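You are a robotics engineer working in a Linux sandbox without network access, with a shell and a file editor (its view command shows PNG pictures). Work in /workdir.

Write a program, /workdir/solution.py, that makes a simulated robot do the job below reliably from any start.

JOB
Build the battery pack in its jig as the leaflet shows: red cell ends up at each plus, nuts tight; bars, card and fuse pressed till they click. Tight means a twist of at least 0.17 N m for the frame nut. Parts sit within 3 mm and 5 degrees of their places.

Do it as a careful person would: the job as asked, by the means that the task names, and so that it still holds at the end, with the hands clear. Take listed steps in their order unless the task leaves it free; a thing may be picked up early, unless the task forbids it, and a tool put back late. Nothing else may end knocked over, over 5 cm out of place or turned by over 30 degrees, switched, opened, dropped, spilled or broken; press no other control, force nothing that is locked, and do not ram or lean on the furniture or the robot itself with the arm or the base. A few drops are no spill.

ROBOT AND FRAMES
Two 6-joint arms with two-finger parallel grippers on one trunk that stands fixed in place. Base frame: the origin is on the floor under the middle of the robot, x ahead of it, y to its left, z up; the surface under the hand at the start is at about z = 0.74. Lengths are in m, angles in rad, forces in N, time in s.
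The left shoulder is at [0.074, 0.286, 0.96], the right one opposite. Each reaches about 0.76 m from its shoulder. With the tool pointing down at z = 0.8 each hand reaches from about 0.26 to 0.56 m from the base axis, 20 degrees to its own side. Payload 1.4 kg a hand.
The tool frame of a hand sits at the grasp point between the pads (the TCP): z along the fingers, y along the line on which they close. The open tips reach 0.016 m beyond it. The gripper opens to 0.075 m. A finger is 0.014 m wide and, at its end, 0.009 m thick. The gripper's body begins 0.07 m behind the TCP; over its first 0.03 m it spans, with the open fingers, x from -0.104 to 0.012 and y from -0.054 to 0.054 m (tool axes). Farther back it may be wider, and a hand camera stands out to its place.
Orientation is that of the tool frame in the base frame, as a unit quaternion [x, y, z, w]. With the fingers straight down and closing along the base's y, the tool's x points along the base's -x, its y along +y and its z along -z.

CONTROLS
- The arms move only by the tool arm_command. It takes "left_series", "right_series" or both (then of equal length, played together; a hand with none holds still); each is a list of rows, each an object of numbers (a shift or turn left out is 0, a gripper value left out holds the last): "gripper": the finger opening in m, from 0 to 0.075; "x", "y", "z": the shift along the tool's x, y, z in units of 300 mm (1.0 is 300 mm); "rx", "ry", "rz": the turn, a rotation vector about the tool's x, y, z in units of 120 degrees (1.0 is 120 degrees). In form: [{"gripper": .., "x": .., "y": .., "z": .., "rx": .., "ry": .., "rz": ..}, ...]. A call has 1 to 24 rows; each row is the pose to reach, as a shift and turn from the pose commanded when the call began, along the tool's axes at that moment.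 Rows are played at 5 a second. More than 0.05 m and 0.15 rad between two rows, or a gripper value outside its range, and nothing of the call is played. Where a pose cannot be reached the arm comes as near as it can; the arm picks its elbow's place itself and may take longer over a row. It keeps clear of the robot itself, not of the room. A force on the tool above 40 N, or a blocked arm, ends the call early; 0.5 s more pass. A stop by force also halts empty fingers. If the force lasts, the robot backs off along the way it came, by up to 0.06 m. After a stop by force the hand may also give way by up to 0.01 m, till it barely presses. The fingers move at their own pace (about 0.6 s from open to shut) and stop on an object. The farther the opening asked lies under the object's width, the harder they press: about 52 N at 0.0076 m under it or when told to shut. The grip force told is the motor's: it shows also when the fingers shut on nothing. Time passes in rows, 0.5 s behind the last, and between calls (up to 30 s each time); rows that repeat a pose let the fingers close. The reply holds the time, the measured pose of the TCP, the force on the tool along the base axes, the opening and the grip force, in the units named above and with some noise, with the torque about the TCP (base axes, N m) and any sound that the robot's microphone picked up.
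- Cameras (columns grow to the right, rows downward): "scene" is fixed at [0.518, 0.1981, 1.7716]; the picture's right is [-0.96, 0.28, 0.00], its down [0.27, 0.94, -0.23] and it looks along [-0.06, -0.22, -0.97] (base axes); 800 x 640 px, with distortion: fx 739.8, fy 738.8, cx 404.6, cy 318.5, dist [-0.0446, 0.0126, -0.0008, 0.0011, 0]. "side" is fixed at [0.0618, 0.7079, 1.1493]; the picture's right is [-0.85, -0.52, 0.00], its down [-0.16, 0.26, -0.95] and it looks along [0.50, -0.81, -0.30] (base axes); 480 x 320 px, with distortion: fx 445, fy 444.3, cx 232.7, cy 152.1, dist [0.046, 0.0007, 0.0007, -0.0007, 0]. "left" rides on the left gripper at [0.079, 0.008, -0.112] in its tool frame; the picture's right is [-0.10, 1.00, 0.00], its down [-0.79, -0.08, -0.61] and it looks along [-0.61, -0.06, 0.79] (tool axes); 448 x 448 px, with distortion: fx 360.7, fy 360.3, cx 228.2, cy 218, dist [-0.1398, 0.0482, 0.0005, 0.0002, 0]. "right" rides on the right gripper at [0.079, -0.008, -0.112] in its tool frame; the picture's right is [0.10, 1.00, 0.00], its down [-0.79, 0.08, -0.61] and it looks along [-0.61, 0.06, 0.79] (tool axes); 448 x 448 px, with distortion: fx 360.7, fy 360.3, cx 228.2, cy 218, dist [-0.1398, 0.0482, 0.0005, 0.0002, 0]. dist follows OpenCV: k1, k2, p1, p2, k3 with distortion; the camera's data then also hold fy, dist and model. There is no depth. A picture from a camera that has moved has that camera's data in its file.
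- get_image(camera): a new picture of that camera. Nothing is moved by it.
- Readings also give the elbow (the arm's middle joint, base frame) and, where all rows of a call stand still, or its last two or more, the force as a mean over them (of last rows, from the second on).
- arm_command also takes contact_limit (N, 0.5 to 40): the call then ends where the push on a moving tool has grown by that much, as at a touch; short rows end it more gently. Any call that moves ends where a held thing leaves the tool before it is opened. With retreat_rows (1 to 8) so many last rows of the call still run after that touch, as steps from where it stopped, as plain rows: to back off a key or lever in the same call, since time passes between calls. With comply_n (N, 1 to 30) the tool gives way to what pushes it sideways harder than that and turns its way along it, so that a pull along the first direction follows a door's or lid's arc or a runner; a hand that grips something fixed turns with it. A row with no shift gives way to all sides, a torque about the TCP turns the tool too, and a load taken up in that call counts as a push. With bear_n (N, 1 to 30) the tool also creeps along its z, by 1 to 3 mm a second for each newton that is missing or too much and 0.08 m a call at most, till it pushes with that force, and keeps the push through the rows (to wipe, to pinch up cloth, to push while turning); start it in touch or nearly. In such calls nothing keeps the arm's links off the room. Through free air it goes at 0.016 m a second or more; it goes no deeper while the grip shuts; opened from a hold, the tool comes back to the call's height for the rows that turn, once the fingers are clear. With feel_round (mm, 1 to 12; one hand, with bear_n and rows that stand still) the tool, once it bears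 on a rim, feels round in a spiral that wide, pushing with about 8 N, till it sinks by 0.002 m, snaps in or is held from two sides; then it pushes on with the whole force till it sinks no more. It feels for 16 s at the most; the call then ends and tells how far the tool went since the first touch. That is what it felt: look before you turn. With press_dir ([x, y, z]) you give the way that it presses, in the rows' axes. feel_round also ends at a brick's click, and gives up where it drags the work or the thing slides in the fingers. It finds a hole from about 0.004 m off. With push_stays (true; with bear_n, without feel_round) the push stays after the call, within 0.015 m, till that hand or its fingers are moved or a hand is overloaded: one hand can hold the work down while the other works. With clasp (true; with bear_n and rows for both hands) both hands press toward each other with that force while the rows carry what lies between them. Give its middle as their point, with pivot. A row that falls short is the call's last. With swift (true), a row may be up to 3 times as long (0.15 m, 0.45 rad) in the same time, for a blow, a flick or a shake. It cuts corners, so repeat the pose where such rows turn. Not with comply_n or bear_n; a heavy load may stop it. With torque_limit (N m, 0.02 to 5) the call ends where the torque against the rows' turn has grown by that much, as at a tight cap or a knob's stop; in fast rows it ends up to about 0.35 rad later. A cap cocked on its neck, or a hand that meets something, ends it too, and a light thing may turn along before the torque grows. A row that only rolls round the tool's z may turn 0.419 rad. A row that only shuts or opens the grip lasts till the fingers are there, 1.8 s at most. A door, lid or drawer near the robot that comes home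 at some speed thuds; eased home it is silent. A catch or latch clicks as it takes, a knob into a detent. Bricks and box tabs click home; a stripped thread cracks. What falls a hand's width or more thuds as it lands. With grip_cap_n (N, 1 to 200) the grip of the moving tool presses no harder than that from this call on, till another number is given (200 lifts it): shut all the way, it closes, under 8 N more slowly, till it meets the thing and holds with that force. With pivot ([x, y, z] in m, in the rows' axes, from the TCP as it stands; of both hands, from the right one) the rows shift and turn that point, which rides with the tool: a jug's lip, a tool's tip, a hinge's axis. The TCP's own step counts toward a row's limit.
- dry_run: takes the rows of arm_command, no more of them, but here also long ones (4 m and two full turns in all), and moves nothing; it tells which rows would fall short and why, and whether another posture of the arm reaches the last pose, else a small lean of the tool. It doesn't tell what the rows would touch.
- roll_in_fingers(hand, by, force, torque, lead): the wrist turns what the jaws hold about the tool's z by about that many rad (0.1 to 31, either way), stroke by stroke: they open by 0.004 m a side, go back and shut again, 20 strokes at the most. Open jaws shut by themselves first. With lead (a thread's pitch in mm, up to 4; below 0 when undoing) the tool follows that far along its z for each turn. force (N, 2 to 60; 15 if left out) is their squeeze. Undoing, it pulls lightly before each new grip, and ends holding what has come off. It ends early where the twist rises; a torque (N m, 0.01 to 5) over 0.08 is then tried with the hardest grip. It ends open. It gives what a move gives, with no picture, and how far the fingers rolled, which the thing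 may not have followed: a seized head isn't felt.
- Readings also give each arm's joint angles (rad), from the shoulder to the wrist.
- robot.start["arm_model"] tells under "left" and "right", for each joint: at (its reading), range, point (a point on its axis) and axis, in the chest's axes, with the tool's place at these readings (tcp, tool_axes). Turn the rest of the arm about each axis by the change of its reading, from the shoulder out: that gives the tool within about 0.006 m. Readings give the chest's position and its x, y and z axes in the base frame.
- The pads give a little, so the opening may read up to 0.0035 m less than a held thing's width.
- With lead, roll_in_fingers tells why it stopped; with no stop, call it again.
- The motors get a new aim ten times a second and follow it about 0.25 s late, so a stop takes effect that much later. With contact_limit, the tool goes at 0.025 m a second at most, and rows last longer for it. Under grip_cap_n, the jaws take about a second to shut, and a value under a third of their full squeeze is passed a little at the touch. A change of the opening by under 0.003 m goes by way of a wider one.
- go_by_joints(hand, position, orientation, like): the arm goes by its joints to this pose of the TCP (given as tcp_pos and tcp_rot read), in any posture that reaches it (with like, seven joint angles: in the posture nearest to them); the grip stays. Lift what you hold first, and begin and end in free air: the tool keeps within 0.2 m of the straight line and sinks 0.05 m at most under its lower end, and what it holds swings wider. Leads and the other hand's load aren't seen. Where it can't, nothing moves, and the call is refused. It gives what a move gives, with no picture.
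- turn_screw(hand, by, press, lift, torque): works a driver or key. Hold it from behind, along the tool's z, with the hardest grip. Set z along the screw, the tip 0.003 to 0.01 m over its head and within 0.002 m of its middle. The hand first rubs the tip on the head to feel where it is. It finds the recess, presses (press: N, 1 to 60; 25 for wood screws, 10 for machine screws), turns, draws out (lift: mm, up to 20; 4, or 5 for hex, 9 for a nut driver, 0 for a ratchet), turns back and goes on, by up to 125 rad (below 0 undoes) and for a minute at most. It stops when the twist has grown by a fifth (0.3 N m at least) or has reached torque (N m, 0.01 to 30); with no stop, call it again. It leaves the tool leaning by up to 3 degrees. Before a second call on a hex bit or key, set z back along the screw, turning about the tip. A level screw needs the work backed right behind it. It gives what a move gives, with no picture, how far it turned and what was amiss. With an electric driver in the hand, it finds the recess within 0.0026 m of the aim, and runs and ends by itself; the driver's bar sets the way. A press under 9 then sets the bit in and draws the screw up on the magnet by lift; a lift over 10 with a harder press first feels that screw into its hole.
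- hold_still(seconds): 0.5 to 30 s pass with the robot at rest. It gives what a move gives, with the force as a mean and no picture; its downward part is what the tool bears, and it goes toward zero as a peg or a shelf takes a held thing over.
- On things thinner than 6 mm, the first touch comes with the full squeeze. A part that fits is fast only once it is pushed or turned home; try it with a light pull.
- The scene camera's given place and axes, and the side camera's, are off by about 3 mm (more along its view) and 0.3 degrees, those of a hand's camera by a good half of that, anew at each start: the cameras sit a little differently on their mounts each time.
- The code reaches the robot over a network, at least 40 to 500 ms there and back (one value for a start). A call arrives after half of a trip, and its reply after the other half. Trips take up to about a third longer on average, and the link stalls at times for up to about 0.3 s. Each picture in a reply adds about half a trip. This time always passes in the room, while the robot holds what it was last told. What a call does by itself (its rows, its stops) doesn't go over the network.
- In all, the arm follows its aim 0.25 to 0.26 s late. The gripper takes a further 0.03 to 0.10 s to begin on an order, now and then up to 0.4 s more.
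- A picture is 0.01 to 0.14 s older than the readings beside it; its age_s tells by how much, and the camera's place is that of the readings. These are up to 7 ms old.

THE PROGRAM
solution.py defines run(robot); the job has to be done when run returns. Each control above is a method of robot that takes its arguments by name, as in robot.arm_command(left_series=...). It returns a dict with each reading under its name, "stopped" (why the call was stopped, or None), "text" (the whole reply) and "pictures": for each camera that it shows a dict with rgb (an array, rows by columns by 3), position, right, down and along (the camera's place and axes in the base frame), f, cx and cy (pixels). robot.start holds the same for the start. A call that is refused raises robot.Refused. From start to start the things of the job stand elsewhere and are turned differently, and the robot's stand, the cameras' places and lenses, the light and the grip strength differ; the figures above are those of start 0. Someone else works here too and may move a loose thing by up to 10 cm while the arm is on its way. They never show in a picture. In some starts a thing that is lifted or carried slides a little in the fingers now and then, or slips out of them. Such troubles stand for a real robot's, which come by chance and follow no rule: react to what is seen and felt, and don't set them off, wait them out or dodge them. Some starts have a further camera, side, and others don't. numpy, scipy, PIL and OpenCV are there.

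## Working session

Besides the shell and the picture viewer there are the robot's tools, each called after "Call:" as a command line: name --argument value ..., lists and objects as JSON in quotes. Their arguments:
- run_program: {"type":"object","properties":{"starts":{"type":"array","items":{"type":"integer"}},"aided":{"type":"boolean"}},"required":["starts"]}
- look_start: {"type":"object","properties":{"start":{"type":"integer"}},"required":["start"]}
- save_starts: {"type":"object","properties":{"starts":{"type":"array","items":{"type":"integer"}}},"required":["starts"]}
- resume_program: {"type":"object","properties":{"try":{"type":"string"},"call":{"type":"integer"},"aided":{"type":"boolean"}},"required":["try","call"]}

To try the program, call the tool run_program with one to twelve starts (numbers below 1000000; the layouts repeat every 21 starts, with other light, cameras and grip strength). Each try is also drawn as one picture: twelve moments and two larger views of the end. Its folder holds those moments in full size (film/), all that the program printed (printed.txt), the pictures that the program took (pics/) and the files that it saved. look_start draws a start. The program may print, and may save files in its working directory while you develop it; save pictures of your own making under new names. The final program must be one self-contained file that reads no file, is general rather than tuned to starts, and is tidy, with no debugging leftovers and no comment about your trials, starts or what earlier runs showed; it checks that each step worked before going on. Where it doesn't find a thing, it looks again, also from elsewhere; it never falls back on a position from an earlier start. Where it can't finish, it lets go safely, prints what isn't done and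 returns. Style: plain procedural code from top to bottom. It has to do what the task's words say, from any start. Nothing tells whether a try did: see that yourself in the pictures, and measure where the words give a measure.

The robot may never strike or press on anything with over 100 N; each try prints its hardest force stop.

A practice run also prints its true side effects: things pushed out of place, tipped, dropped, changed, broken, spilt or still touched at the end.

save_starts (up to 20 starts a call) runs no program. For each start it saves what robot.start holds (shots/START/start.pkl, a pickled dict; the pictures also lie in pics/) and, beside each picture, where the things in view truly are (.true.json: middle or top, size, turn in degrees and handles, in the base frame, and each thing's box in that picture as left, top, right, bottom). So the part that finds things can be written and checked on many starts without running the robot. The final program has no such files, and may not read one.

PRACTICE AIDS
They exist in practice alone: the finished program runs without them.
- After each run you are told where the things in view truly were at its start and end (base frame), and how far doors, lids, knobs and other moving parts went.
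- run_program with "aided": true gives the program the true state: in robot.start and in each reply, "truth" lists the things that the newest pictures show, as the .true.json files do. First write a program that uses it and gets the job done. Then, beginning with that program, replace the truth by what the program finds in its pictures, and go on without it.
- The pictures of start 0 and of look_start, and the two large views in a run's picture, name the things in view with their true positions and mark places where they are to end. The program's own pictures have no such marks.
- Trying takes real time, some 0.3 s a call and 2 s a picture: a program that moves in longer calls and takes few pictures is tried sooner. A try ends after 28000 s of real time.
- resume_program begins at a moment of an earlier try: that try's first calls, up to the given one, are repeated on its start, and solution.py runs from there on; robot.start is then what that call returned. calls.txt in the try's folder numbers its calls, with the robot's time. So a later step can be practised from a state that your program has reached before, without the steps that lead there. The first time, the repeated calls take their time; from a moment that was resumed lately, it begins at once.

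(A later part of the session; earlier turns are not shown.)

```bash
cd /workdir; cat src/j_skills.py; cat dev/hooks.py dev/run1.py; cat lg.sh ev.sh sh.py
```

```text
# ---------------------------------------------------------------- handling a part

JOLTED = np.array([1, 1, 1.5, 0.03, 0.03, 0.02])
# Where to aim, try by try, across and along the holder.
AIMS = np.array([(0, 0), (-1.3, 0), (1.3, 0), (0, 1.2), (0, -1.2), (-2.6, 0), (2.6, 0), (-1.3, 1.2), (1.3, -1.2),
                 (-1.3, -1.2), (1.3, 1.2), (-4, 0), (4, 0), (0, 0)])
# The parts that are lowered again and again till they go in; the others feel for their way.
# A slanted hand slides ahead as it touches, so the thin ones are aimed a little short.
PECKS = {"plus cell": AIMS[[0, 0, 1, 2, 3, 4]], "minus cell": AIMS[[0, 0, 1, 2, 3, 4]],
         "card": AIMS - (0.7, 0), "fuse": AIMS - (0.7, 0)}
# The path on which the holder is slid over the jig's rim.
ZIGZAG = np.c_[6 * np.sin(np.arange(1, 25) * np.pi / 4), np.minimum(7, 10 * np.sin(np.arange(1, 25) * np.pi / 24)), np.zeros(24)]
NUT_GAP = 40
# The squeeze (N) and the twist (N m) with which a nut is run down, and with which it is tightened.
RUNNING, TIGHTENING = (15, 0.11), (36, 0.26)
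ROCKING = np.outer([0] * 8 + [3, 6, 6, 3, 0, -3, -6, -6, -3, 0, 0], (1, 0, 0))


def look_at(arm, thing, doubt):
    loosen(thing, doubt)
    look(arm)


def approach(arm, thing, tool, gap):
    """Brings a hand over a pose on a part, and makes sure that the part is still there."""
    before = where(thing)
    travel(arm, raised(before @ tool, HOVER), gap)
    look_at(arm, thing, NUDGED * (1 if thing.parent is world.table else 0.2))
    if thing.found and thing.seen is False:
        lose(thing)
    shift = offset(before, where(thing))
    if not thing.found or length(shift[:3]) > 10 or length(shift[3:]) > 0.25:
        raise Trouble(f"the {thing.kind} is not where it was")
    servo(arm, raised(where(thing) @ tool, 20), 2.5, 0.03)
    look(arm)


def lift(arm, height=HOVER):
    check_move(arm, go(arm, raised(where(arm), height), 15))


def pull_out(arm, holder):
    """Draws a part gently out of the pack, and lets go of it if the pack would come along."""
    thing = arm.held
    if play(arm, between(arm.read, raised(arm.read, 7), 0.7), contact_limit=3)["stopped"]:
        leave_on(arm, holder)
        set_fingers(arm, thing.width + 2 * SLACK)
        for seat in world.seats:
            seat.presses = 0
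        raise Trouble(f"the {thing.kind} is stuck in the pack")


def pick(leg):
    arm, thing, wider = leg.arm, leg.thing, np.array([8, 4, 0])
    costs = crowding(np.array([where(thing) @ leg.grip] * 3), leg.width + wider, room_around(thing))
    gap = leg.width + 2 * SLACK + wider[np.minimum(costs, 9).argmin()]
    approach(arm, thing, leg.grip, gap)
    servo(arm, where(thing) @ leg.grip, 0.8)
    miss = offset(where(thing) @ leg.grip, where(arm)) * (1, 0, 1, 0, 1, 0)
    set_fingers(arm, 0)
    if abs(arm.gap + 1.5 - leg.width) > 3.5:
        set_fingers(arm, gap)
        lose(thing)
        raise Trouble(f"the fingers missed the {thing.kind}")
    base = thing.parent
    lean = 0.012 if base is world.table else 0.025
    settle(thing, arm, np.linalg.inv(moved(leg.grip, miss)), [0.5, 0.15, 0.5, 0.01, lean, 0.01], PADS)
    arm.held, thing.width, thing.not_at = thing, leg.width, []
    if base.kind == "holder":
        pull_out(arm, base)
    lift(arm)


def hand_over(arm, spot, height, aim=(0, 0)):
    """The pose of a hand that holds its part so high over a spot."""
    return pose((*where(spot.base)[:2, :2] @ aim, height)) @ pose_of(spot) @ np.linalg.inv(arm.held.local)


def line_up(arm, spot, aim):
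    """Brings the held part to just over its spot, going by the hand's camera."""
    thing = arm.held
    if spot.base.kind == "holder":
        loosen(spot.base, IN_PLAY)
    look(arm)
    if not np.isfinite(strain(arm, hand_over(arm, spot, 0), 0.4)) or not thing.seen:
        raise Trouble(f"the {thing.kind} has shifted too far in the fingers")
    servo(arm, hand_over(arm, spot, spot.depth + 5, aim), 1.5)
    look(arm)
    servo(arm, hand_over(arm, spot, spot.depth + 2.5, aim), 0.6, 0.008, 5)


def standing_out(thing, spot):
    """How high the part's highest-riding end stands above its place."""
    corners = np.vstack(thing.shape.corners) * (not is_round(thing.kind))
    return (apply(where(thing), corners) - apply(pose_of(spot), corners))[:, 2].max()


def is_in(thing, spot, height):
    return standing_out(thing, spot) < height and length(where(thing)[:2, 3] - pose_of(spot)[:2, 3]) < 4.5


def feel_way(arm, spot):
    """Slides the held part about on the rim of its spot, with a light push, till it drops in."""
    if arm.held.kind != "holder":
        bear_down(arm, 8, feel_round=4)
        return
    for way in 1, -1, 1:
        if standing_out(arm.held, spot) > 2.2:
            bear_down(arm, 4, way * ZIGZAG @ pose_of(spot)[:3, :3].T)


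def sink_in(arm, spot):
    """Lowers the held part into a spot, and aims anew where it stays on the rim."""
    thing, clicks = arm.held, world.clicks
    # A cell's foot can be seen only while it is above its neighbours.
    entry = 70 if thing.kind.endswith("cell") and np.isfinite(strain(arm, hand_over(arm, spot, 70))) else spot.depth + 20
    travel(arm, hand_over(arm, spot, entry))
    for aim in PECKS.get(thing.kind, AIMS[:5]):
        line_up(arm, spot, aim)
        lower(arm, spot.depth + 3)
        if standing_out(thing, spot) > 1.5:
            lower(arm, standing_out(thing, spot))
        if standing_out(thing, spot) > spot.rest and thing.kind not in PECKS:
            feel_way(arm, spot)
        look(arm)
        if is_in(thing, spot, spot.rest) or world.clicks > clicks:
            return
        lift(arm, (entry if entry == 70 else spot.depth + 8) - standing_out(thing, spot))
    raise Trouble(f"the {thing.kind} does not go into its place")


def leave_on(arm, base):
    thing, arm.held = arm.held, None
    settle(thing, base, np.linalg.inv(where(base)) @ where(thing), JOLTED)


def let_go(arm, spot):
    thing = arm.held
    ease_off(arm)
    leave_on(arm, spot.base)
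    if spot.base is world.table:
        settle(thing, spot.base, spot.local, NUDGED)
    set_fingers(arm, thing.width + 2 * SLACK)
    unsettle(arm)
    lift(arm, 25)
    look(arm)


def put_down(arm, spot):
    if spot.depth:
        sink_in(arm, spot)
    else:
        travel(arm, hand_over(arm, spot, 20))
        look(arm)
        servo(arm, hand_over(arm, spot, 5), 2.5)
        lower(arm, 6)
    let_go(arm, spot)


def stroke(arm, nut, angles, squeeze, twist):
    """Grips a nut, turns it clockwise through these angles and lets go. Tells what stopped the turn."""
    axis, start = pose(where(nut)[:3, 3]), where(arm)
    path = [axis @ pose((0, 0, -0.3 * angle), (0, 0, -angle)) @ np.linalg.inv(axis) @ start for angle in angles]
    reply = play(arm, [arm.read] + [reading_for(arm, tool) for tool in path], 0, grip_cap_n=squeeze, torque_limit=twist)
    play(arm, [arm.read], NUT_GAP, grip_cap_n=200)
    unsettle(arm)
    return reply["stopped"] or ""


def swing(arm, nut, yaws, end):
    """Turns an open hand round a nut to one of these yaws, and looks at it."""
    tools = round_nut(nut, yaws)
    now = (tools[:, :3, 0] @ where(arm)[:3, 0]).argmax()
    steps = np.linspace(now, end, abs(end - now) // 2 + 2).round().astype(int)
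    check_move(arm, play(arm, [reading_for(arm, tools[k]) for k in steps[1:]], swift=True))
    look_at(arm, nut, [0.3, 0.3, 0.6, 0.005, 0.005, 0])


def tighten(nut, spot):
    """Runs down a nut that sits on its post with a light grip, and then tightens it slowly with a firm one."""
    arm, yaws = plan_strokes(nut)
    entry = strain(arm, raised(round_nut(nut, yaws), HOVER)).argmin()
    approach(arm, nut, np.linalg.inv(where(nut)) @ round_nut(nut, yaws)[entry], NUT_GAP)
    servo(arm, round_nut(nut, yaws)[entry], 1.5)
    for end in len(yaws) - 1, len(yaws) // 2, 0:
        swing(arm, nut, yaws, end)
    down = tight = False
    for _ in range(450 // len(yaws)):
        if tight or not is_in(nut, spot, spot.rest):
            break
        servo(arm, round_nut(nut, yaws)[0], 1.2, 0.02, 2)
        stop = stroke(arm, nut, 0.02 * np.arange(1, 24), *TIGHTENING) if down else stroke(arm, nut, yaws[0] - yaws[1:], *RUNNING)
        swing(arm, nut, yaws, 0)
        tight = down and ("torque" in stop or "twist" in stop) and is_in(nut, spot, 2)
        down = bool(stop) or not down and is_in(nut, spot, 0)
    swing(arm, nut, yaws, entry)
    lift(arm)
    return tight


def thumb(thing):
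    """Presses on a part with the shut fingers, and rocks it across the holder."""
    arm, tool = plan_press(thing)
    approach(arm, thing, tool, 0)
    servo(arm, raised(where(thing) @ tool, 3), 0.7)
    clicks = world.clicks
    lower(arm, 8)
    if world.clicks == clicks:
        bear_down(arm, 25, ROCKING @ where(thing)[:3, :3].T)
    lift(arm, 25)
    look_at(arm, thing, JOLTED)


def install(arm, seat, spot):
    """Puts the held part in its seat."""
    thing, seat.clicks_before = arm.held, world.clicks
    sink_in(arm, spot)
    if seat.clicks and world.clicks == seat.clicks_before:
        bear_down(arm, 20, feel_round=3)
    seat.part, seat.spot, seat.presses = thing, spot, 0
    let_go(arm, spot)


def is_waiting(seat):
    """Tells if a part sits in its seat, and has only to be made fast. A nut is never taken off again."""
    thing = seat.part
    return bool(thing) and thing.found and is_in(thing, seat.spot, seat.rest) and (seat.presses < 4 or thing.kind == "nut")


def fasten(seat):
    """Screws or presses home the part that sits in a seat."""
    thing = seat.part
    seat.presses += 1

    def is_home():
        return thing.seen is not False and is_in(thing, seat.spot, 2.5) and world.clicks >= seat.clicks_before + seat.clicks

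    if thing.kind != "nut" and not is_home():
        thumb(thing)
    if thing.kind == "nut" and not tighten(thing, seat.spot) or not is_home():
        raise Trouble(f"the {thing.kind} is not fast in its place")
    settle(thing, seat.spot.base, seat.spot.local, [1, 1, 0.3, 0.005, 0.005, 0.005])
    seat.done = True


def drag(thing):
    """Presses on a part that no grasp can take, and slides it to where there is more room and reach."""
    arm, tool, shift = plan_drag(thing)
    approach(arm, thing, tool, 0)
    servo(arm, raised(where(thing) @ tool, 3), 1.5)
    lower(arm, 8)
    start = where(arm)
    bear_down(arm, 6, np.linspace(0, 1, 24)[:, None] * (reading_for(arm, pose(shift) @ start) - arm.read)[:3, 3])
    went = (where(arm) - start)[:3, 3] * (1, 1, 0)
    settle(thing, world.table, np.linalg.inv(where(world.table)) @ pose(went) @ where(thing), 2 * NUDGED)
    lift(arm, 25)
    shot = look(arm)
    if where(thing)[2, 2] < 0.5 or not thing.seen:
        thing.seen = None
        search_all(shot, [thing], None, [1.05])


def clear_hands():
    """After a trouble: sets down what a hand still holds, and takes the hands up."""
    for arm in world.arms:
        for _ in range(2):
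            if arm.held and arm.gap > arm.held.width - 5:
                try:
                    lift(arm, 25)
                    put_down(arm, spare_spot(arm))
                except (Trouble, world.robot.Refused) as trouble:
                    print(trouble)
        if arm.held:
            thing = arm.held
            if arm.gap > thing.width - 5:
                go(arm, raised(where(arm), table_level() - where(arm)[2, 3]), 3, contact_limit=5)
            leave_on(arm, world.table)
            lose(thing)
            set_fingers(arm, thing.width + 2 * SLACK)
        if where(arm)[2, 3] < table_level() + 130:
            go(arm, raised(where(arm), HOVER), 15)


def advance(seat):
    """Takes the next step toward filling a seat."""
    if is_waiting(seat):
        fasten(seat)
        return
    survey()
    things = [thing for thing in known() if thing.kind == seat.kind and is_loose(thing)]
    if is_waiting(seat):
        return
    if not things:
        raise Trouble(f"no {seat.kind} is to be seen")
    leg = choose_leg(things, seat)
    if leg is None:
        drag(things[0])
        return
    pick(leg)
    if leg.spot.base is world.table:
        put_down(leg.arm, leg.spot)
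    else:
        install(leg.arm, seat, leg.spot)


def fill_seat(seat):
    for _ in range(18):
        try:
            advance(seat)
        except (Trouble, world.robot.Refused) as trouble:
            print(trouble)
            clear_hands()
        if seat.done:
            return True
    return False
import pickle,os,time,traceback
from PIL import Image
np.set_printoptions(linewidth=200,suppress=True,precision=2)
D=Record(n=0,t=0,t0=time.time(),pics=0,cap=3300)
import builtins
LOG=open('log.txt','a',buffering=1)
def print(*a,**k): builtins.print(*a,**{**k,'file':LOG})
def say(*a): print(*a); builtins.print(*a)
def fmt(v): return '['+' '.join(f'{x:.1f}' for x in v)+']'
def six(v): return fmt(np.asarray(v)*[1,1,1,57.3,57.3,57.3])
class Spy:
    def __init__(s,r): s.r=r; s.start=r.start; s.Refused=r.Refused
    def __getattr__(s,name):
        f=getattr(s.r,name)
        def g(**k):
            if time.time()-D.t0>D.cap: raise SystemError('real-time cap')
            r=f(**k); D.n+=1
            if 'time' in r:
                D.t=r['time']; h=k.get('hand') or ('left' if 'left_series' in k else 'right'); rows=k.get(h+'_series',[])
                std=('time','left','right','chest')
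                extra=[l for l in r['text'].split('\n') if not l.startswith(std) or 'hand' in l[:12]]
                last=[rows[-1].get(c,0)*300 for c in 'xyz'] if rows else []
                a=[x for x in world.arms if x.name==h][0]
                print(f"  {D.n} t{D.t:.0f} {name[:4]} {h[0]} n{len(rows)} d{fmt(a.read[:3,:3]@last) if rows else ''} got{fmt(read_pose(r,h)[:3,3]-a.read[:3,3])} F{fmt(r[h+'_wrist_force'])}{' Mz%.2f G%.0f'%(r[h+'_moment'][2],r[h+'_grasp_force']) if 'torque_limit' in k or 'grip_cap_n' in k else ''} gap{r[h+'_finger_gap']*1000:.1f}",{a:b for a,b in k.items() if 'series' not in a} or '',r['stopped'] or '',*extra)
            elif name=='dry_run': print(' ',D.n,'dry',r['text'][:100])
            return r
        return g
def draw(shot,s=2):
    im=cv2.resize(np.uint8(shot.rgb),None,fx=s,fy=s,interpolation=cv2.INTER_CUBIC)
    pl=placed(known())
    if pl:
        sg=in_sight(shot,where(shot.camera),pl,pl)
        for p in pixels_of(shot,sg.edges[:,:3]): cv2.circle(im,tuple(np.round(((p+.5)*s-.5)*16).astype(int)),9,(255,0,255),-1,cv2.LINE_AA,4)
    return im
def state():
    return {k:v for k,v in world.__dict__.items() if k not in('robot','last')}
def slim():
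    for t in world.things: t.__dict__.pop('grips',None); t.__dict__.pop('result',None)
def checkpoint(extra=None):
    slim(); pickle.dump((state(),D.n,extra),open(f'ck{D.n:04d}.pkl','wb')); print('CHECKPOINT',D.n,f'real {time.time()-D.t0:.0f}s')
_develop=develop
def develop(picture,camera):
    shapes=[t.__dict__.pop('shape') for t in world.things]; slim()
    pickle.dump((picture,camera,state()),open(f'p{D.n:04d}.pkl','wb'))
    for t,s in zip(world.things,shapes): t.shape=s
    return _develop(picture,camera)
_look=look
def look(arm):
    before=where(arm); loc=[t.local for t in world.things]
    shot=_look(arm); out=[]
    for t,l in zip(world.things,loc):
        if t.found and t.seen is not None:
            d=offset(l,t.local); big=length(d[:3])>.4 or t is arm.held
            if big or not t.seen: out.append(f"{t.kind}{'' if t.seen else '!!'} {t.result.support:.2f}/{t.result.colour:.2f}"+(six(d) if big else '') if t.result else t.kind+'!!none')
    print(f'  {D.n} look {arm.name[0]} hand',six(offset(before,where(arm))),' '.join(out))
    return shot
_pick=pick
def pick(leg):
    pit=lambda M:round(np.arctan2(-M[2,0],-M[2,2])/DEG)
    print(f"PICK {leg.thing.kind} {leg.arm.name} at{fmt(where(leg.thing)[:3,3])} cost {leg.cost:.1f} legs {len(leg.legs)} pitch {pit(where(leg.thing)@leg.grip)}/{pit(pose_of(leg.spot)@leg.grip)} pad{fmt(apply(leg.grip,(0,0,PAD)))}")
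    return _pick(leg)
def restore(robot,path):
    st,D.n,extra=pickle.load(open(path,'rb')); world.__dict__.update(st); world.robot=robot
    for t in world.things: t.shape=shape_of(t.kind)
    for s,n in zip(world.seats,leaflet_steps()): s.__dict__.update({k:v for k,v in n.__dict__.items() if k not in ('part','done')})
    return extra
def rel(thing,spot):
    d=offset(pose_of(spot),where(thing)); R=where(spot.base)[:3,:3].T
    return fmt(R@(where(thing)[:3,3]-pose_of(spot)[:3,3]))+fmt(R@pose_of(spot)[:3,:3]@d[3:]*57.3)
_in=is_in
def is_in(thing,spot,h):
    v=_in(thing,spot,h)
    if getattr(D,'lastin',None)==(D.n,v): return v
    D.lastin=(D.n,v); print(f'      in? {v} {thing.kind} out {standing_out(thing,spot):.1f}',rel(thing,spot)); return v
def traced(name):
    f=globals()[name]
    def g(arm,*a,**o):
        t=arm.held if getattr(D,'held',None) is arm.held else None
        b=t and rel(t,D.spot); f(arm,*a,**o)
        if t: print('      '+name,t.kind,b.split(']')[0]+'] ->',rel(t,D.spot))
    globals()[name]=g
traced('lower'); traced('bear_down')
_lu=line_up
def line_up(arm,spot,aim): D.spot=spot; D.held=arm.held; print('    AIM',fmt(aim)); return _lu(arm,spot,aim)
_pd0=put_down
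def put_down(arm,spot): D.spot=spot; D.held=arm.held; print('PUT',arm.held.kind,fmt(pose_of(spot)[:3,3])); return _pd0(arm,spot)
_pp=plan_press
def plan_press(thing):
    w=_pp(thing); M=where(thing)@w[1]; print('THUMB',thing.kind,w[0].name,'z',M[:3,2],'x',M[:3,0]); return w
_sd=slide_doubt
def slide_doubt(shot,thing):
    d=_sd(shot,thing)
    if d[0]>.5: print('      SLID',thing.kind,d[0])
    return d
_ch=clear_hands
def clear_hands(): print('CLEAR HANDS'); _ch()
_pd=plan_drag
def plan_drag(thing):
    w=_pd(thing); M=where(thing)@w[1]; print('DRAG',thing.kind,w[0].name,fmt(where(thing)[:3,3]),'shift',fmt(w[2]),'z',M[:3,2],'x',M[:3,0]); return w
_lose=lose
def lose(thing): print('LOSE',thing.kind,fmt(where(thing)[:3,3])); _lose(thing)
_search=search
def search(shot,thing,turns,least):
    _search(shot,thing,turns,least)
    if D.n>8: print('   search',thing.kind,least,thing.seen,[(round(r[0],2),fmt((where(r[1])@r[2])[:3,3]),round(r[2][2,2],1)) for r in world.last[:2]])
def strip_test(nut):
    arm,yaws=plan_strokes(nut)
    approach(arm,nut,np.linalg.inv(where(nut))@round_nut(nut,yaws)[3],NUT_GAP)
    for sq,tw in ((10,4),(15,4),(22,4),(36,.4),(36,.6),(36,4),(60,4)):
        swing(arm,nut,yaws,3); servo(arm,round_nut(nut,yaws)[3],1.2); print('STRIP',sq); stroke(arm,nut,.025*np.arange(1,24),sq,tw)
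    lift(arm)
def run(robot):
    robot=Spy(robot); D.cap=4000; out=[]; k=int(os.getcwd().split('start')[-1])
    try:
        set_up(robot); get_bearings()
        print([(t.kind,t.found) for t in world.things if not t.found])
        for i,seat in enumerate(world.seats):
            t=D.t; ok=fill_seat(seat); out.append(f"{seat.kind[:4]}{'' if ok else ' FAILED'} {D.t-t:.0f}"); print('SEAT',out[-1],f'real {time.time()-D.t0:.0f}')
            if not ok and i<12: break
            if i==10 and k==106: strip_test(seat.part)
        [park(a) for a in world.arms]; look_from_above()
    except SystemError: out.append('CAP')
    except Exception: traceback.print_exc(file=__import__('sys').stdout)
    say(', '.join(out),f'real {time.time()-D.t0:.0f}')
#!/bin/bash
# lg.sh run [from] [to]
f=/workdir/runs/$1/log.txt; [ -f $f ] || f=/workdir/runs/$1/printed.txt
sed -e "s/; the commanded pose now lies on the row's line, as far along as the tool got//g; s/the force on the tool changed by as much as was asked/TOUCH/g; s/'grip_cap_n'/cap/; s/'torque_limit'/tl/; s/ {'contact_limit': 5}//; s/; the commanded pose is now the measured one//g; s/, 'press_dir': \[[^]]*\]//; s/stopped in row [0-9]* ([a-z]* hand): //g; s/stops so far: [0-9]*, the hardest at [0-9]* N//; s/np.float64//g; s/ (the readings are from after the stop)//g; s/it sank and bears again, or is held from two sides/SANK/g; s/the [a-z]* tool went since the first touch://; s/the force on the tool passed its limit at/FORCE/g; s/ arm_ / /; s/-0\.0\b/0/g; s/ 0\.0\b/ 0/g" $f | awk -v a=${2:-0} -v b=${3:-99999} '{ if ($1 ~ /^[0-9]+$/) n=$1+0; if (n>=a && n<=b) print }' | cut -c1-${W:-260}
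#!/bin/bash
# key events
/workdir/lg.sh $1 $2 $3 | grep -v "^  [0-9]* \(look\|dry\)\|^   search\|CHECKP\|^PROBE" | awk '!/^  [0-9]+ t/ || /bear_n|heard|FORCE|roll|blocked|reach/' | sed "s/ n[0-9]* d\[[^]]*\]//; s/{'contact_limit': 5}//; s/^ *//" | cut -c1-${W:-150} | uniq
# usage: sh.py run n1 n2 ... : replays the looks and draws overlays (prefix r: raw)
from lib import *
def load(run,n):
    pic,cam,st=pickle.load(open(f'/workdir/runs/{run}/p{n:04d}.pkl','rb')); world.__dict__.update(st)
    for t in world.things: t.shape=shape_of(t.kind)
    return pic,cam
def relook(run,n):
    pic,cam=load(run,n)
    class Rb:
        def get_image(s,camera): return {'pictures':{camera:pic}}
    world.robot=Rb()
    return look(cam.parent) if cam.parent else develop(pic,cam)
if __name__=='__main__':
    ims=[]
    for a in sys.argv[2:]:
        shot=relook(sys.argv[1],int(a.lstrip('r'))); s=2 if shot.camera.parent else 1
        im=cv2.resize(np.uint8(shot.rgb),None,fx=s,fy=s,interpolation=cv2.INTER_CUBIC) if a[0]=='r' else draw(shot,s)
        if len(sys.argv)>6: im=cv2.resize(im,None,fx=.7,fy=.7,interpolation=cv2.INTER_AREA)
        cv2.putText(im,a,(5,25),0,.8,(255,255,0),2); ims.append(im)
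    save(grid(ims,2 if len(ims)<5 else 3),'/workdir/v/a.png')
```

View /workdir/start0/pics/000_scene.png

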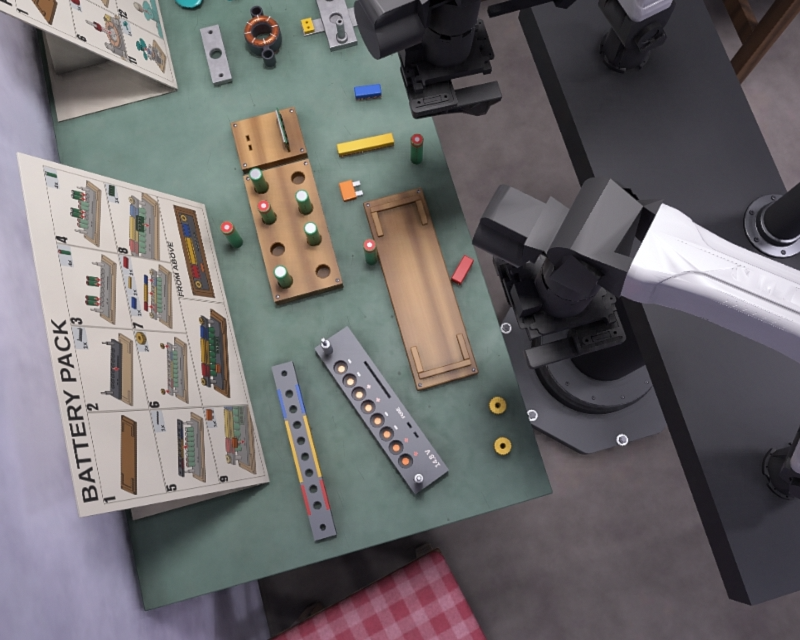

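```bash
cd /workdir; ls runs | tail -40; cat lib.py p1.py p8.py p6.py; ls v/w*.pkl | head -50
```

```text
016_start38
017_start22
018_start21
018_start23
018_start26
018_start28
019_start21
019_start23
019_start26
019_start44
020_start42
020_start44
020_start45
020_start47
020_start49
020_start52
021_start50
021_start56
022_start63
022_start66
022_start67
022_start70
022_start71
022_start80
023_start67
023_start85
023_start86
024_start106
024_start107
024_start109
024_start112
024_start113
024_start114
024_start117
024_start120
024_start122
024_start124
025_start8
026_start8
027_start8
import pickle,time,sys,os,glob
def source(parts):
    return ''.join(open(f'/workdir/src/{p}.py').read() for p in parts)
PARTS=['a_geom','col']+sorted(os.path.basename(p)[:-3] for p in glob.glob('/workdir/src/[b-y]_*.py'))
for p in PARTS: exec(compile(open(f'/workdir/src/{p}.py').read(),p+'.py','exec'))
from PIL import Image
np.set_printoptions(linewidth=200,suppress=True,precision=2)
def save(a,p): Image.fromarray(a).save(p)
def grid(ims,n):
    h=max(i.shape[0] for i in ims); w=max(i.shape[1] for i in ims)
    out=np.zeros((h*((len(ims)+n-1)//n),w*n,3),np.uint8)
    for k,i in enumerate(ims): out[(k//n)*h:(k//n)*h+i.shape[0],(k%n)*w:(k%n)*w+i.shape[1]]=i
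    return out
def getviews(run):
    L,s=pickle.load(open(f'/workdir/runs/{run}/log.pkl','rb')); V=[]
    for l in L:
        if 'pic' in l[2]:
            c=dict(l[2]['pic']); c['name']=l[1]['camera']; c['state']=l[2]['state']; V.append(c)
    return V,s
def logged(c):
    for a in world.arms:
        note_pose(a,camera_pose(c)@np.linalg.inv(a.mount) if a.name==c['name'] else read_pose(c['state'],a.name)); a.gap=1000*c['state'][a.name+'_finger_gap']
    return develop(c,world.scene if c['name']=='scene' else [a for a in world.arms if a.name==c['name']][0].camera)
def draw(shot,s=2,extra=()):
    im=cv2.resize(np.uint8(shot.rgb),None,fx=s,fy=s,interpolation=cv2.INTER_CUBIC)
    cs,_=cv2.findContours(cv2.resize(shot.mask,None,fx=s,fy=s),cv2.RETR_LIST,cv2.CHAIN_APPROX_NONE); cv2.drawContours(im,cs,-1,(0,255,255),1)
    pl=placed(known())+list(extra)
    if pl:
        sg=in_sight(shot,where(shot.camera),pl,pl)
        for p in pixels_of(shot,sg.edges[:,:3]): cv2.circle(im,tuple(np.round(((p+.5)*s-.5)*16).astype(int)),9,(255,0,255),-1,cv2.LINE_AA,4)
    return im
def logrun(k): return getviews(f'008_start{k}' if k<12 else f'009_start{k}')
from lib import *
class Rb:
    def dry_run(self,**k): return {'text':'every row'}
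for k in map(int,sys.argv[1:]):
    world.__dict__.update(pickle.load(open(f'v/w{k}.pkl','rb'))); world.robot=Rb()
    done=[]; out=[]; t0=time.time()
    pit=lambda M:round(np.arctan2(-M[2,0],-M[2,2])/DEG)
    for s in leaflet_steps():
        c=[t for t in known(*done) if t.kind==s.kind]
        if not c: out.append(s.kind+' MISSING'); continue
        t=c[0]
        for n in range(6):
            p=choose_leg(c,s)
            if p: break
            try: arm,tool,shift=plan_drag(t)
            except Trouble as e: out.append(str(e)); break
            M=where(t)@tool; out.append(f'DRAG {s.kind} {where(t)[:2,3].round()} {arm.name} {shift[:2].round()} p{pit(M)} y{np.arctan2(-M[1,0],-M[0,0])/DEG:.0f}'); t.local=pose(shift)@t.local
        if p:
            t=p.thing
            if p.cost>4: out.append(f"{s.kind} {''.join('LR'[l[2]] for l in p.legs)} {p.cost:.0f} p{pit(where(t)@p.grip)}/{pit(pose_of(p.spot)@p.grip)}"+(f" roll{(where(t)@p.grip)[2,1]*57:.0f}" if abs((where(t)@p.grip)[2,1])>.08 else ''))
        done.append(t); settle(t,first(s.base),s.local,np.zeros(6))
    print(k,where(first('jig'))[:2,3].round(),f'{time.time()-t0:.0f}s',' | '.join(out),flush=True)
from sh import *
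load(sys.argv[1],int(sys.argv[2]))
class Rb:
    def dry_run(self,**k): return {'text':'every row'}
world.robot=Rb()
pit=lambda M:round(np.arctan2(-M[2,0],-M[2,2])/DEG)
yaw=lambda M:round(np.arctan2(M[0,1],M[1,1])/-DEG)
print('jig',where(first('jig'))[:3,3],where(first('jig'))[:2,0],[ (a.foot,a.limits) for a in world.arms])
for seat in world.seats[-2:]:
    thing=first(seat.kind); thing.grips,room=grips_of(thing.kind),room_around(thing)
    for name,place,lift in (('start',where(thing),40),('goal',where(first(seat.base))@seat.local,seat.depth+20)):
        st=check_room(thing,station(thing,place,room,lift),room)
        print(seat.kind,name,place[:3,3])
        for a in (0,1):
            d={}
            for t,g in zip(*np.nonzero(np.isfinite(st.costs[a]))):
                M=place@symmetries(thing.kind)[t]@thing.grips.tools[g]; k=(yaw(M),pit(M)); c=st.costs[a,t,g]+thing.grips.costs[g]
                if k not in d or c<d[k][0]: d[k]=(c,body_room(M),apply(thing.grips.tools[g],PADS),joints_to_reach(world.arms[a],M))
            for k in sorted(d): print('   ','LR'[a],k,'%.1f body %.0f'%d[k][:2],d[k][2],d[k][3])
from lib import *
import resource
class Rb:
    def dry_run(self,**k): return {'text':'every row'}
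rng=np.random.default_rng(int(sys.argv[1]))
pit=lambda M:round(np.arctan2(-M[2,0],-M[2,2])/DEG)
for k in map(int,sys.argv[3:]):
  for kind in sys.argv[2].split(','):
    for turn in RESTS[kind][kind not in('fuse','card'):]:
        world.__dict__.update(pickle.load(open(f'v/w{k}.pkl','rb'))); world.robot=Rb(); world.seats=leaflet_steps(); done=[]
        for s in world.seats:
            t=[t for t in known(*done) if t.kind==s.kind][0]
            if s.kind==kind: break
            done.append(t); settle(t,first(s.base),s.local,np.zeros(6)); s.part=t; s.done=True
        sp=[p for p in free_spots(t,turn,room_around(t)) if abs(p[1,3])<260 and p[0,3]<540]; P=sp[rng.integers(len(sp))]
        settle(t,world.table,np.linalg.inv(where(world.table))@P,np.zeros(6)); t0=time.time(); out=[]
        for n in range(4):
            p=choose_leg([t],s)
            if p: out.append(f"{''.join('LR'[l[2]] for l in p.legs)} {p.cost:.0f} p{pit(where(t)@p.grip)}/{pit(pose_of(p.spot)@p.grip)} to{pose_of(p.spot)[:2,3].round()}"); break
            try: arm,tool,shift=plan_drag(t)
            except Trouble as e: out.append(str(e)); break
            out.append(f'DRAG {shift[:2].round()}'); t.local=pose(shift)@t.local
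            if where(t)[2,2]<.5 and kind.endswith(('bar','frame')): break
        print(k,kind,turn,P[:2,3].round(),f'{time.time()-t0:.0f}s',*out,f'{resource.getrusage(0).ru_maxrss//1024}MB',flush=True)
v/w0.pkl
v/w1.pkl
v/w10.pkl
v/w11.pkl
v/w12.pkl
v/w13.pkl
v/w14.pkl
v/w15.pkl
v/w16.pkl
v/w17.pkl
v/w18.pkl
v/w19.pkl
v/w2.pkl
v/w3.pkl
v/w4.pkl
v/w5.pkl
v/w6.pkl
v/w7.pkl
v/w8.pkl
v/w9.pkl
```

```bash
cd /workdir; for k in 106 107 109 112 113 114 117 120 122 124; do echo $k $(tail -1 runs/024_start$k/log.txt | cut -c1-300); done; grep -n "SEAT\|PICK card" runs/024_start109/log.txt | tail -12
```

```text
106 hold 54, plus 55, plus 47, plus 31, plus 31, minu 36, minu 48, minu 33, minu 31, fram 42, nut 482, nut 235, blue 35, yell 38 real 2454
107 hold 88, plus 40, plus 41, plus 47, plus 50, minu 95, minu 66, minu 60, minu 94, fram 104, nut 283, nut 298, blue 42, yell 43, red 52, card 50, fuse 296 real 2988
109 hold 38, plus 40, plus 30, plus 34, plus 32, minu 34, minu 32, minu 36, minu 30, fram 79, nut 230, nut 266, blue 39, yell 37, red 70, card 773, fuse 154 real 3367
112 hold 67, plus 53, plus 94, plus 43, plus 39, minu 43, minu 87, minu 41, minu 53, fram 51, nut 366, nut 279, blue 44, yell FAILED 0, red 110, card 50, fuse 154 real 2735
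113 hold 74, plus 48, plus 43, plus 37, plus 60, minu 40, minu 40, minu 39, minu 44, fram 46, nut 310, nut 263, blue 44, yell 43, red 264, card FAILED 14, fuse FAILED 669 real 3264
114 hold 78, plus 33, plus 28, plus 35, plus 31, minu 34, minu 29, minu 32, minu 41, fram 33, nut 211, nut 237, blue 40, yell 51, red 38, card 89, fuse 72 real 2116
117 hold 62, plus 54, plus 141, plus 28, plus 84, minu 96, minu 66, minu 45, minu 32, fram 40, nut 349, nut 225, blue 31, yell 32, red 61, card 41, fuse 151 real 2902
120 hold 43, plus 34, plus 55, plus 30, plus 32, minu 104, minu 46, minu 47, minu 32, fram 62, nut 223, nut 267, blue 30, yell 45, red 41, card 36, fuse 70 real 2311
122 hold 58, plus 40, plus 36, plus 41, plus 35, minu 83, minu 70, minu 33, minu 63, fram 44, nut 247, nut 273, blue 43 real 1990
124 hold 42, plus 40, plus 31, plus 34, plus 45, minu 33, minu 33, minu 37, minu 32, fram 42, nut 237, nut 232, blue 40, yell 34, red 32, card 77, fuse 130 real 2106
277:SEAT minu 30 real 747
316:SEAT fram 79 real 892
452:SEAT nut 230 real 1317
614:SEAT nut 266 real 1714
648:SEAT blue 39 real 1760
678:SEAT yell 37 real 1814
728:SEAT red  70 real 1916
730:PICK card right at[501.2 -291.0 745.4] cost 5.1 legs 1 pitch 44/45 pad[-6.0 0.0 30.0]
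1420:PICK card right at[384.2 -284.3 744.2] cost 12.9 legs 1 pitch -20/70 pad[-7.0 0.0 30.0]
1583:PICK card left at[354.3 -40.8 761.1] cost 6.5 legs 1 pitch 50/50 pad[-7.0 0.0 30.0]
1597:SEAT card 773 real 3171
1726:SEAT fuse 154 real 3360
```

```bash
cd /workdir; ./ev.sh 024_start109 | awk '/PICK card/{p=1} p' | head -150
```

```text
PICK card right at[501.2 -291.0 745.4] cost 5.1 legs 1 pitch 44/45 pad[-6.0 0 30.0]
AIM [-0.7 0]
lower card [-1.3 -0.7 14.9] -> [-1.3 -0.2 14.5][-0.1 0 0.1]
lower card [-1.3 -0.2 14.5] -> [-1.4 -0.5 13.3][-0.2 -0.4 0.3]
in? False card out 12.3 [-1.9 -0.5 12.0][-0.4 0.3 0]
AIM [-2.0 0]
lower card [-2.2 0.5 15.4] -> [-1.7 0.5 13.3][-0.4 -0.2 0.1]
lower card [-1.7 0.5 13.3] -> [-1.8 0 11.7][-0.7 -0.1 0.1]
in? False card out 11.6 [-1.9 0.1 11.2][-0.8 0.3 -0.1]
AIM [0.6 0]
lower card [1.0 0.4 15.5] -> [2.8 1.1 14.5][0.4 -0.6 0.2]
lower card [2.8 1.1 14.5] -> [3.3 2.1 14.5][0.4 -0.8 0.2]
in? False card out 14.1 [4.2 1.0 13.9][0.3 -0.5 -0.2]
AIM [-0.7 1.2]
lower card [-1.2 1.3 14.6] -> [0.8 2.3 14.2][0.2 -0.5 -0.1]
lower card [0.8 2.3 14.2] -> [1.4 2.3 14.2][0.2 -0.8 -0.1]
in? False card out 14.0 [1.5 2.9 13.9][0.2 -0.4 -0.1]
AIM [-0.7 -1.2]
lower card [-0.6 -0.9 14.6] -> [2.6 1.7 14.0][0.2 -0.9 0]
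lower card [2.6 1.7 14.0] -> [2.5 1.1 14.1][-0.2 -0.7 -0.3]
in? False card out 14.0 [2.4 0.9 13.8][-0.2 -0.3 -0.4]
AIM [-3.3 0]
651 t1183 r got[-0.2 -0.4 0.3] F[1.1 1.8 -1.6] gap58.5   right hand out of reach, approached as far as the arm can: row 1 (row 1: the arm would meet t
652 t1184 r got[0.0 0 0] F[2.0 1.3 -1.1] gap58.5   right hand out of reach, approached as far as the arm can: row 1 (row 1: the arm would meet the rob
653 t1185 r got[0.0 0 0.1] F[0.3 0.9 -1.4] gap58.5   right hand out of reach, approached as far as the arm can: row 1 (row 1: the arm would meet the r
654 t1186 r got[0.0 0 0] F[0.9 1.1 -1.0] gap58.5   right hand out of reach, approached as far as the arm can: row 1 (row 1: the arm would meet the rob
655 t1187 r got[0.0 0 0] F[0.8 1.3 -0.9] gap58.5   right hand out of reach, approached as far as the arm can: row 1 (row 1: the arm would meet the rob
lower card [-1.5 -1.5 18.8] -> [-1.6 -1.9 13.2][-0.4 0.4 -0.1]
lower card [-1.6 -1.9 13.2] -> [-2.0 -1.3 13.1][-0.6 0.3 0]
in? False card out 13.3 [-1.9 -0.8 13.1][-0.5 0.3 -0.1]
AIM [1.9 0]
lower card [1.8 -0.4 14.8] -> [4.9 1.1 14.3][-0.2 -1.0 -0.3]
lower card [4.9 1.1 14.3] -> [5.4 0.6 14.5][0 -0.9 -0.3]
in? False card out 13.9 [6.1 0 13.8][-0.1 -0.9 -0.5]
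AIM [-2.0 1.2]
677 t1210 r got[0.1 -0.4 0.5] F[1.0 1.5 -0.3] gap58.5   right hand out of reach, approached as far as the arm can: row 1 (row 1: the arm would meet th
678 t1211 r got[0.0 0 0] F[0.9 0.2 -1.4] gap58.5   right hand out of reach, approached as far as the arm can: row 1 (row 1: the arm would meet the rob
679 t1212 r got[-0.1 0 0] F[0.8 0.6 -1.5] gap58.5   right hand out of reach, approached as far as the arm can: row 1 (row 1: the arm would meet the ro
680 t1213 r got[0.0 0 0] F[0.6 1.1 -1.6] gap58.5   right hand out of reach, approached as far as the arm can: row 1 (row 1: the arm would meet the rob
681 t1214 r got[0.0 0 0] F[0.3 0.4 -1.8] gap58.5   right hand out of reach, approached as far as the arm can: row 1 (row 1: the arm would meet the rob
682 t1215 r got[-0.9 0.5 -0.2] F[0.5 1.1 -0.7] gap58.5  right hand out of reach, approached as far as the arm can: row 4 (row 4: the arm would meet th
lower card [0.1 -0.1 19.2] -> [-0.8 0.4 19.0][0.0 -0.2 -0.3]
683 t1216 r got[0.5 -0.5 -1.1] F[-0.3 0 1.4] gap58.5  right hand out of reach, approached as far as the arm can: row 3 (row 3: the arm would meet the 
lower card [-0.8 0.4 19.0] -> [-0.4 0 17.9][0.0 -0.2 -0.2]
in? False card out 17.8 [-0.5 0.7 17.8][0 -0.2 -0.3]
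685 t1218 r got[0 -0.6 0.5] F[0.0 0.4 0.6] gap58.5   right hand out of reach, approached as far as the arm can: row 2 (row 2: the arm would meet the r
AIM [0.6 -1.2]
lower card [1.2 -0.3 15.2] -> [4.1 0.1 14.3][0.5 -0.7 -0.1]
lower card [4.1 0.1 14.3] -> [3.7 1.5 14.2][0.4 -1.0 0.1]
in? False card out 14.1 [5.2 0.4 13.9][0.3 -0.9 -0.2]
AIM [-2.0 -1.2]
701 t1236 r got[-0.1 -0.3 0.1] F[0.3 1.0 -1.9] gap58.5   right hand out of reach, approached as far as the arm can: row 2 (row 2: the arm would meet t
704 t1239 r got[0.0 0 0] F[1.5 0.2 -0.8] gap58.5   right hand out of reach, approached as far as the arm can: row 2 (row 2: the arm would meet the rob
706 t1241 r got[0.0 0 0] F[1.2 1.1 -1.4] gap58.5  right hand out of reach, approached as far as the arm can: row 3 (row 3: the arm would meet the robo
lower card [-1.5 -2.9 17.4] -> [-1.5 -2.9 17.4][-0.4 0.2 0.3]
lower card [-1.5 -2.9 17.4] -> [0.3 -1.6 14.0][0 -0.2 0.2]
in? False card out 13.8 [0.5 -1.0 13.8][0 -0.2 0.1]
AIM [0.6 1.2]
lower card [-0.3 0 14.5] -> [7.9 8.9 15.1][1.8 -1.8 -0.2]
lower card [7.9 8.9 15.1] -> [8.2 9.3 15.0][1.8 -2.0 -0.1]
in? False card out 15.6 [9.0 8.7 14.6][1.7 -2.1 -0.4]
AIM [-4.7 0]
724 t1261 r got[-6.5 -4.8 0.4] F[0.0 -0.3 -2.0] gap58.5   right hand out of reach, approached as far as the arm can: row 2 (row 2: the arm would meet 
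725 t1262 r got[0.1 0.2 0.1] F[0.6 0.2 -1.7] gap58.5   right hand out of reach, approached as far as the arm can: row 1 (row 1: the arm would meet the
726 t1263 r got[0.1 0 0.1] F[0.2 0.3 -2.1] gap58.5   right hand out of reach, approached as far as the arm can: row 1 (row 1: the arm would meet the r
727 t1264 r got[0.0 0.1 0] F[0.4 0.4 -2.6] gap58.5   right hand out of reach, approached as far as the arm can: row 1 (row 1: the arm would meet the r
729 t1265 r got[0.0 0 0.9] F[0.3 -0.3 -1.4] gap58.5   right hand out of reach, approached as far as the arm can: row 1 (row 1: the arm would meet the 
730 t1266 r got[0.1 0.1 0] F[1.3 -1.2 -1.7] gap58.5   right hand out of reach, approached as far as the arm can: row 1 (row 1: the arm would meet the 
731 t1267 r got[0.0 0 0] F[0.4 0 -1.3] gap58.5   right hand out of reach, approached as far as the arm can: row 1 (row 1: the arm would meet the robot
732 t1268 r got[0.0 0 0.1] F[1.4 0.5 -1.8] gap58.5   right hand out of reach, approached as far as the arm can: row 1 (row 1: the arm would meet the r
733 t1269 r got[0.0 0.1 0] F[0.2 0.8 -1.1] gap58.5   right hand out of reach, approached as far as the arm can: row 1 (row 1: the arm would meet the r
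lower card [0.7 2.3 19.5] -> [0.1 1.1 14.1][0.3 -0.7 -0.3]
lower card [0.1 1.1 14.1] -> [2.1 1.8 14.5][0.4 -1.1 -0.5]
in? False card out 14.2 [2.1 2.0 13.9][0.5 -0.9 -0.5]
AIM [3.3 0]
lower card [3.2 -0.8 15.0] -> [5.3 0.9 14.3][0.1 -0.5 0.1]
lower card [5.3 0.9 14.3] -> [6.7 1.2 14.5][0.1 -0.9 0]
in? False card out 13.8 [7.2 0.4 13.7][0.1 -0.7 -0.2]
AIM [-0.7 0]
754 t1292 r got[0.2 -0.3 0.2] F[0.8 2.3 -1.3] gap58.5   right hand out of reach, approached as far as the arm can: row 1 (row 1: the arm would meet th
755 t1292 r got[0.0 -0.1 0] F[0.5 1.1 -1.4] gap58.5   right hand out of reach, approached as far as the arm can: row 1 (row 1: the arm would meet the 
756 t1293 r got[0.0 0 0] F[1.9 1.1 -2.0] gap58.5   right hand out of reach, approached as far as the arm can: row 1 (row 1: the arm would meet the rob
757 t1294 r got[0.0 0 0] F[1.9 1.4 -1.3] gap58.5   right hand out of reach, approached as far as the arm can: row 1 (row 1: the arm would meet the rob
lower card [-0.5 1.3 16.6] -> [-1.3 -0.2 12.9][-0.5 0.3 0.2]
lower card [-1.3 -0.2 12.9] -> [-0.6 -1.4 12.5][-0.7 0.3 0.1]
in? False card out 13.3 [-1.8 0.3 12.9][-0.7 0.4 0.2]
the card does not go into its place
CLEAR HANDS
PUT card [501.2 -291.0 745.0]
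AIM [-0.7 0]
lower card [-0.7 -0.4 15.6] -> [4.1 -0.5 14.3][-0.1 -1.0 0]
lower card [4.1 -0.5 14.3] -> [3.9 -0.7 14.5][-0.1 -0.9 0.1]
in? False card out 13.7 [3.3 0.2 13.7][-0.1 -0.4 0]
AIM [-2.0 0]
lower card [-1.8 0.3 15.3] -> [-1.8 -0.1 13.1][0 -0.3 0]
lower card [-1.8 -0.1 13.1] -> [-1.8 -0.4 11.6][0.0 -0.1 -0.1]
in? False card out 10.8 [-1.9 0.2 10.8][0.0 0 -0.2]
AIM [0.6 0]
lower card [-0.3 -1.2 14.9] -> [2.9 -0.7 14.6][0 -0.7 0]
lower card [2.9 -0.7 14.6] -> [5.6 -0.9 14.2][-0.1 -1.6 -0.1]
in? False card out 13.9 [5.2 -1.1 13.7][-0.1 -1.3 -0.2]
AIM [-0.7 1.2]
lower card [-1.1 1.5 14.8] -> [8.2 0.8 13.9][0.0 -2.3 0]
lower card [8.2 0.8 13.9] -> [10.1 1.6 14.1][0 -2.5 0.1]
in? False card out 13.8 [9.4 1.3 13.6][-0.1 -2.2 -0.1]
AIM [-0.7 -1.2]
lower card [0.4 -1.6 15.6] -> [5.3 -1.5 14.0][-0.1 -1.5 0.1]
lower card [5.3 -1.5 14.0] -> [5.3 -2.0 14.1][0 -1.3 0]
in? False card out 13.7 [5.3 -2.5 13.6][0 -1.1 -0.1]
AIM [-3.3 0]
lower card [-2.7 -0.3 15.3] -> [-2.9 0 12.1][-0.1 -0.4 -0.1]
lower card [-2.9 0 12.1] -> [-2.4 0.1 8.1][0.2 -0.8 -0.3]
in? False card out 8.2 [-2.2 0.7 8.1][0.2 -0.7 -0.3]
AIM [1.9 0]
lower card [2.0 -0.6 14.8] -> [6.2 -0.7 14.4][-0.1 -0.9 0]
lower card [6.2 -0.7 14.4] -> [6.0 -0.4 14.4][0.0 -0.8 0.3]
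in? False card out 13.7 [5.8 0.3 13.6][0 -0.5 0.3]
AIM [-2.0 1.2]
lower card [-2.2 1.3 15.0] -> [5.0 1.2 14.0][-0.1 -1.7 0.1]
lower card [5.0 1.2 14.0] -> [6.1 2.5 14.3][-0.1 -2.0 0.2]
in? False card out 13.8 [5.7 1.9 13.5][-0.3 -1.8 0]
AIM [0.6 -1.2]
lower card [1.1 -1.8 15.7] -> [5.7 -1.4 14.1][0.0 -1.0 0]
lower card [5.7 -1.4 14.1] -> [5.2 -1.1 13.9][0.0 -1.3 -0.1]
in? False card out 13.4 [4.7 -1.9 13.3][-0.2 -1.1 -0.2]
AIM [-2.0 -1.2]
lower card [-2.5 -1.4 14.8] -> [3.0 -2.4 13.8][-0.1 -0.9 0]
lower card [3.0 -2.4 13.8] -> [3.7 -2.1 13.7][-0.1 -1.0 0]
in? False card out 13.3 [3.1 -1.5 13.2][-0.2 -0.4 0]
AIM [0.6 1.2]
lower card [0.6 1.5 14.9] -> [4.2 0.5 14.6][0.2 -1.0 0.2]
lower card [4.2 0.5 14.6] -> [4.0 1.0 14.6][0.2 -0.9 0.1]
in? False card out 13.6 [3.6 2.1 13.5][0.1 -0.2 0.2]
AIM [-4.7 0]
lower card [-5.0 -0.4 14.5] -> [-3.1 0.1 13.1][0 -0.1 0]
lower card [-3.1 0.1 13.1] -> [-2.9 0.1 11.6][0.2 -0.1 -0.1]
in? False card out 10.7 [-3.4 0.2 10.7][0.0 0.1 -0.3]
AIM [3.3 0]
lower card [3.0 0.1 15.0] -> [10.4 0 14.1][-0.1 -1.9 -0.2]
lower card [10.4 0 14.1] -> [14.6 -0.3 14.2][-0.1 -2.9 -0.1]
SLID card 1.4
in? False card out 13.7 [15.1 -1.2 13.4][-0.2 -3.7 -0.4]
AIM [-0.7 0]
lower card [-0.7 0.7 15.0] -> [4.2 0.7 14.1][-0.2 -1.4 0.4]
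lower card [4.2 0.7 14.1] -> [4.9 -0.2 14.0][-0.2 -1.4 0]
SLID card 1.4
in? False card out 14.1 [-1.0 -0.2 14.0][-0.2 4.4 0]
the card does not go into its place
PUT card [501.2 -291.0 745.1]
AIM [-0.7 0]
```

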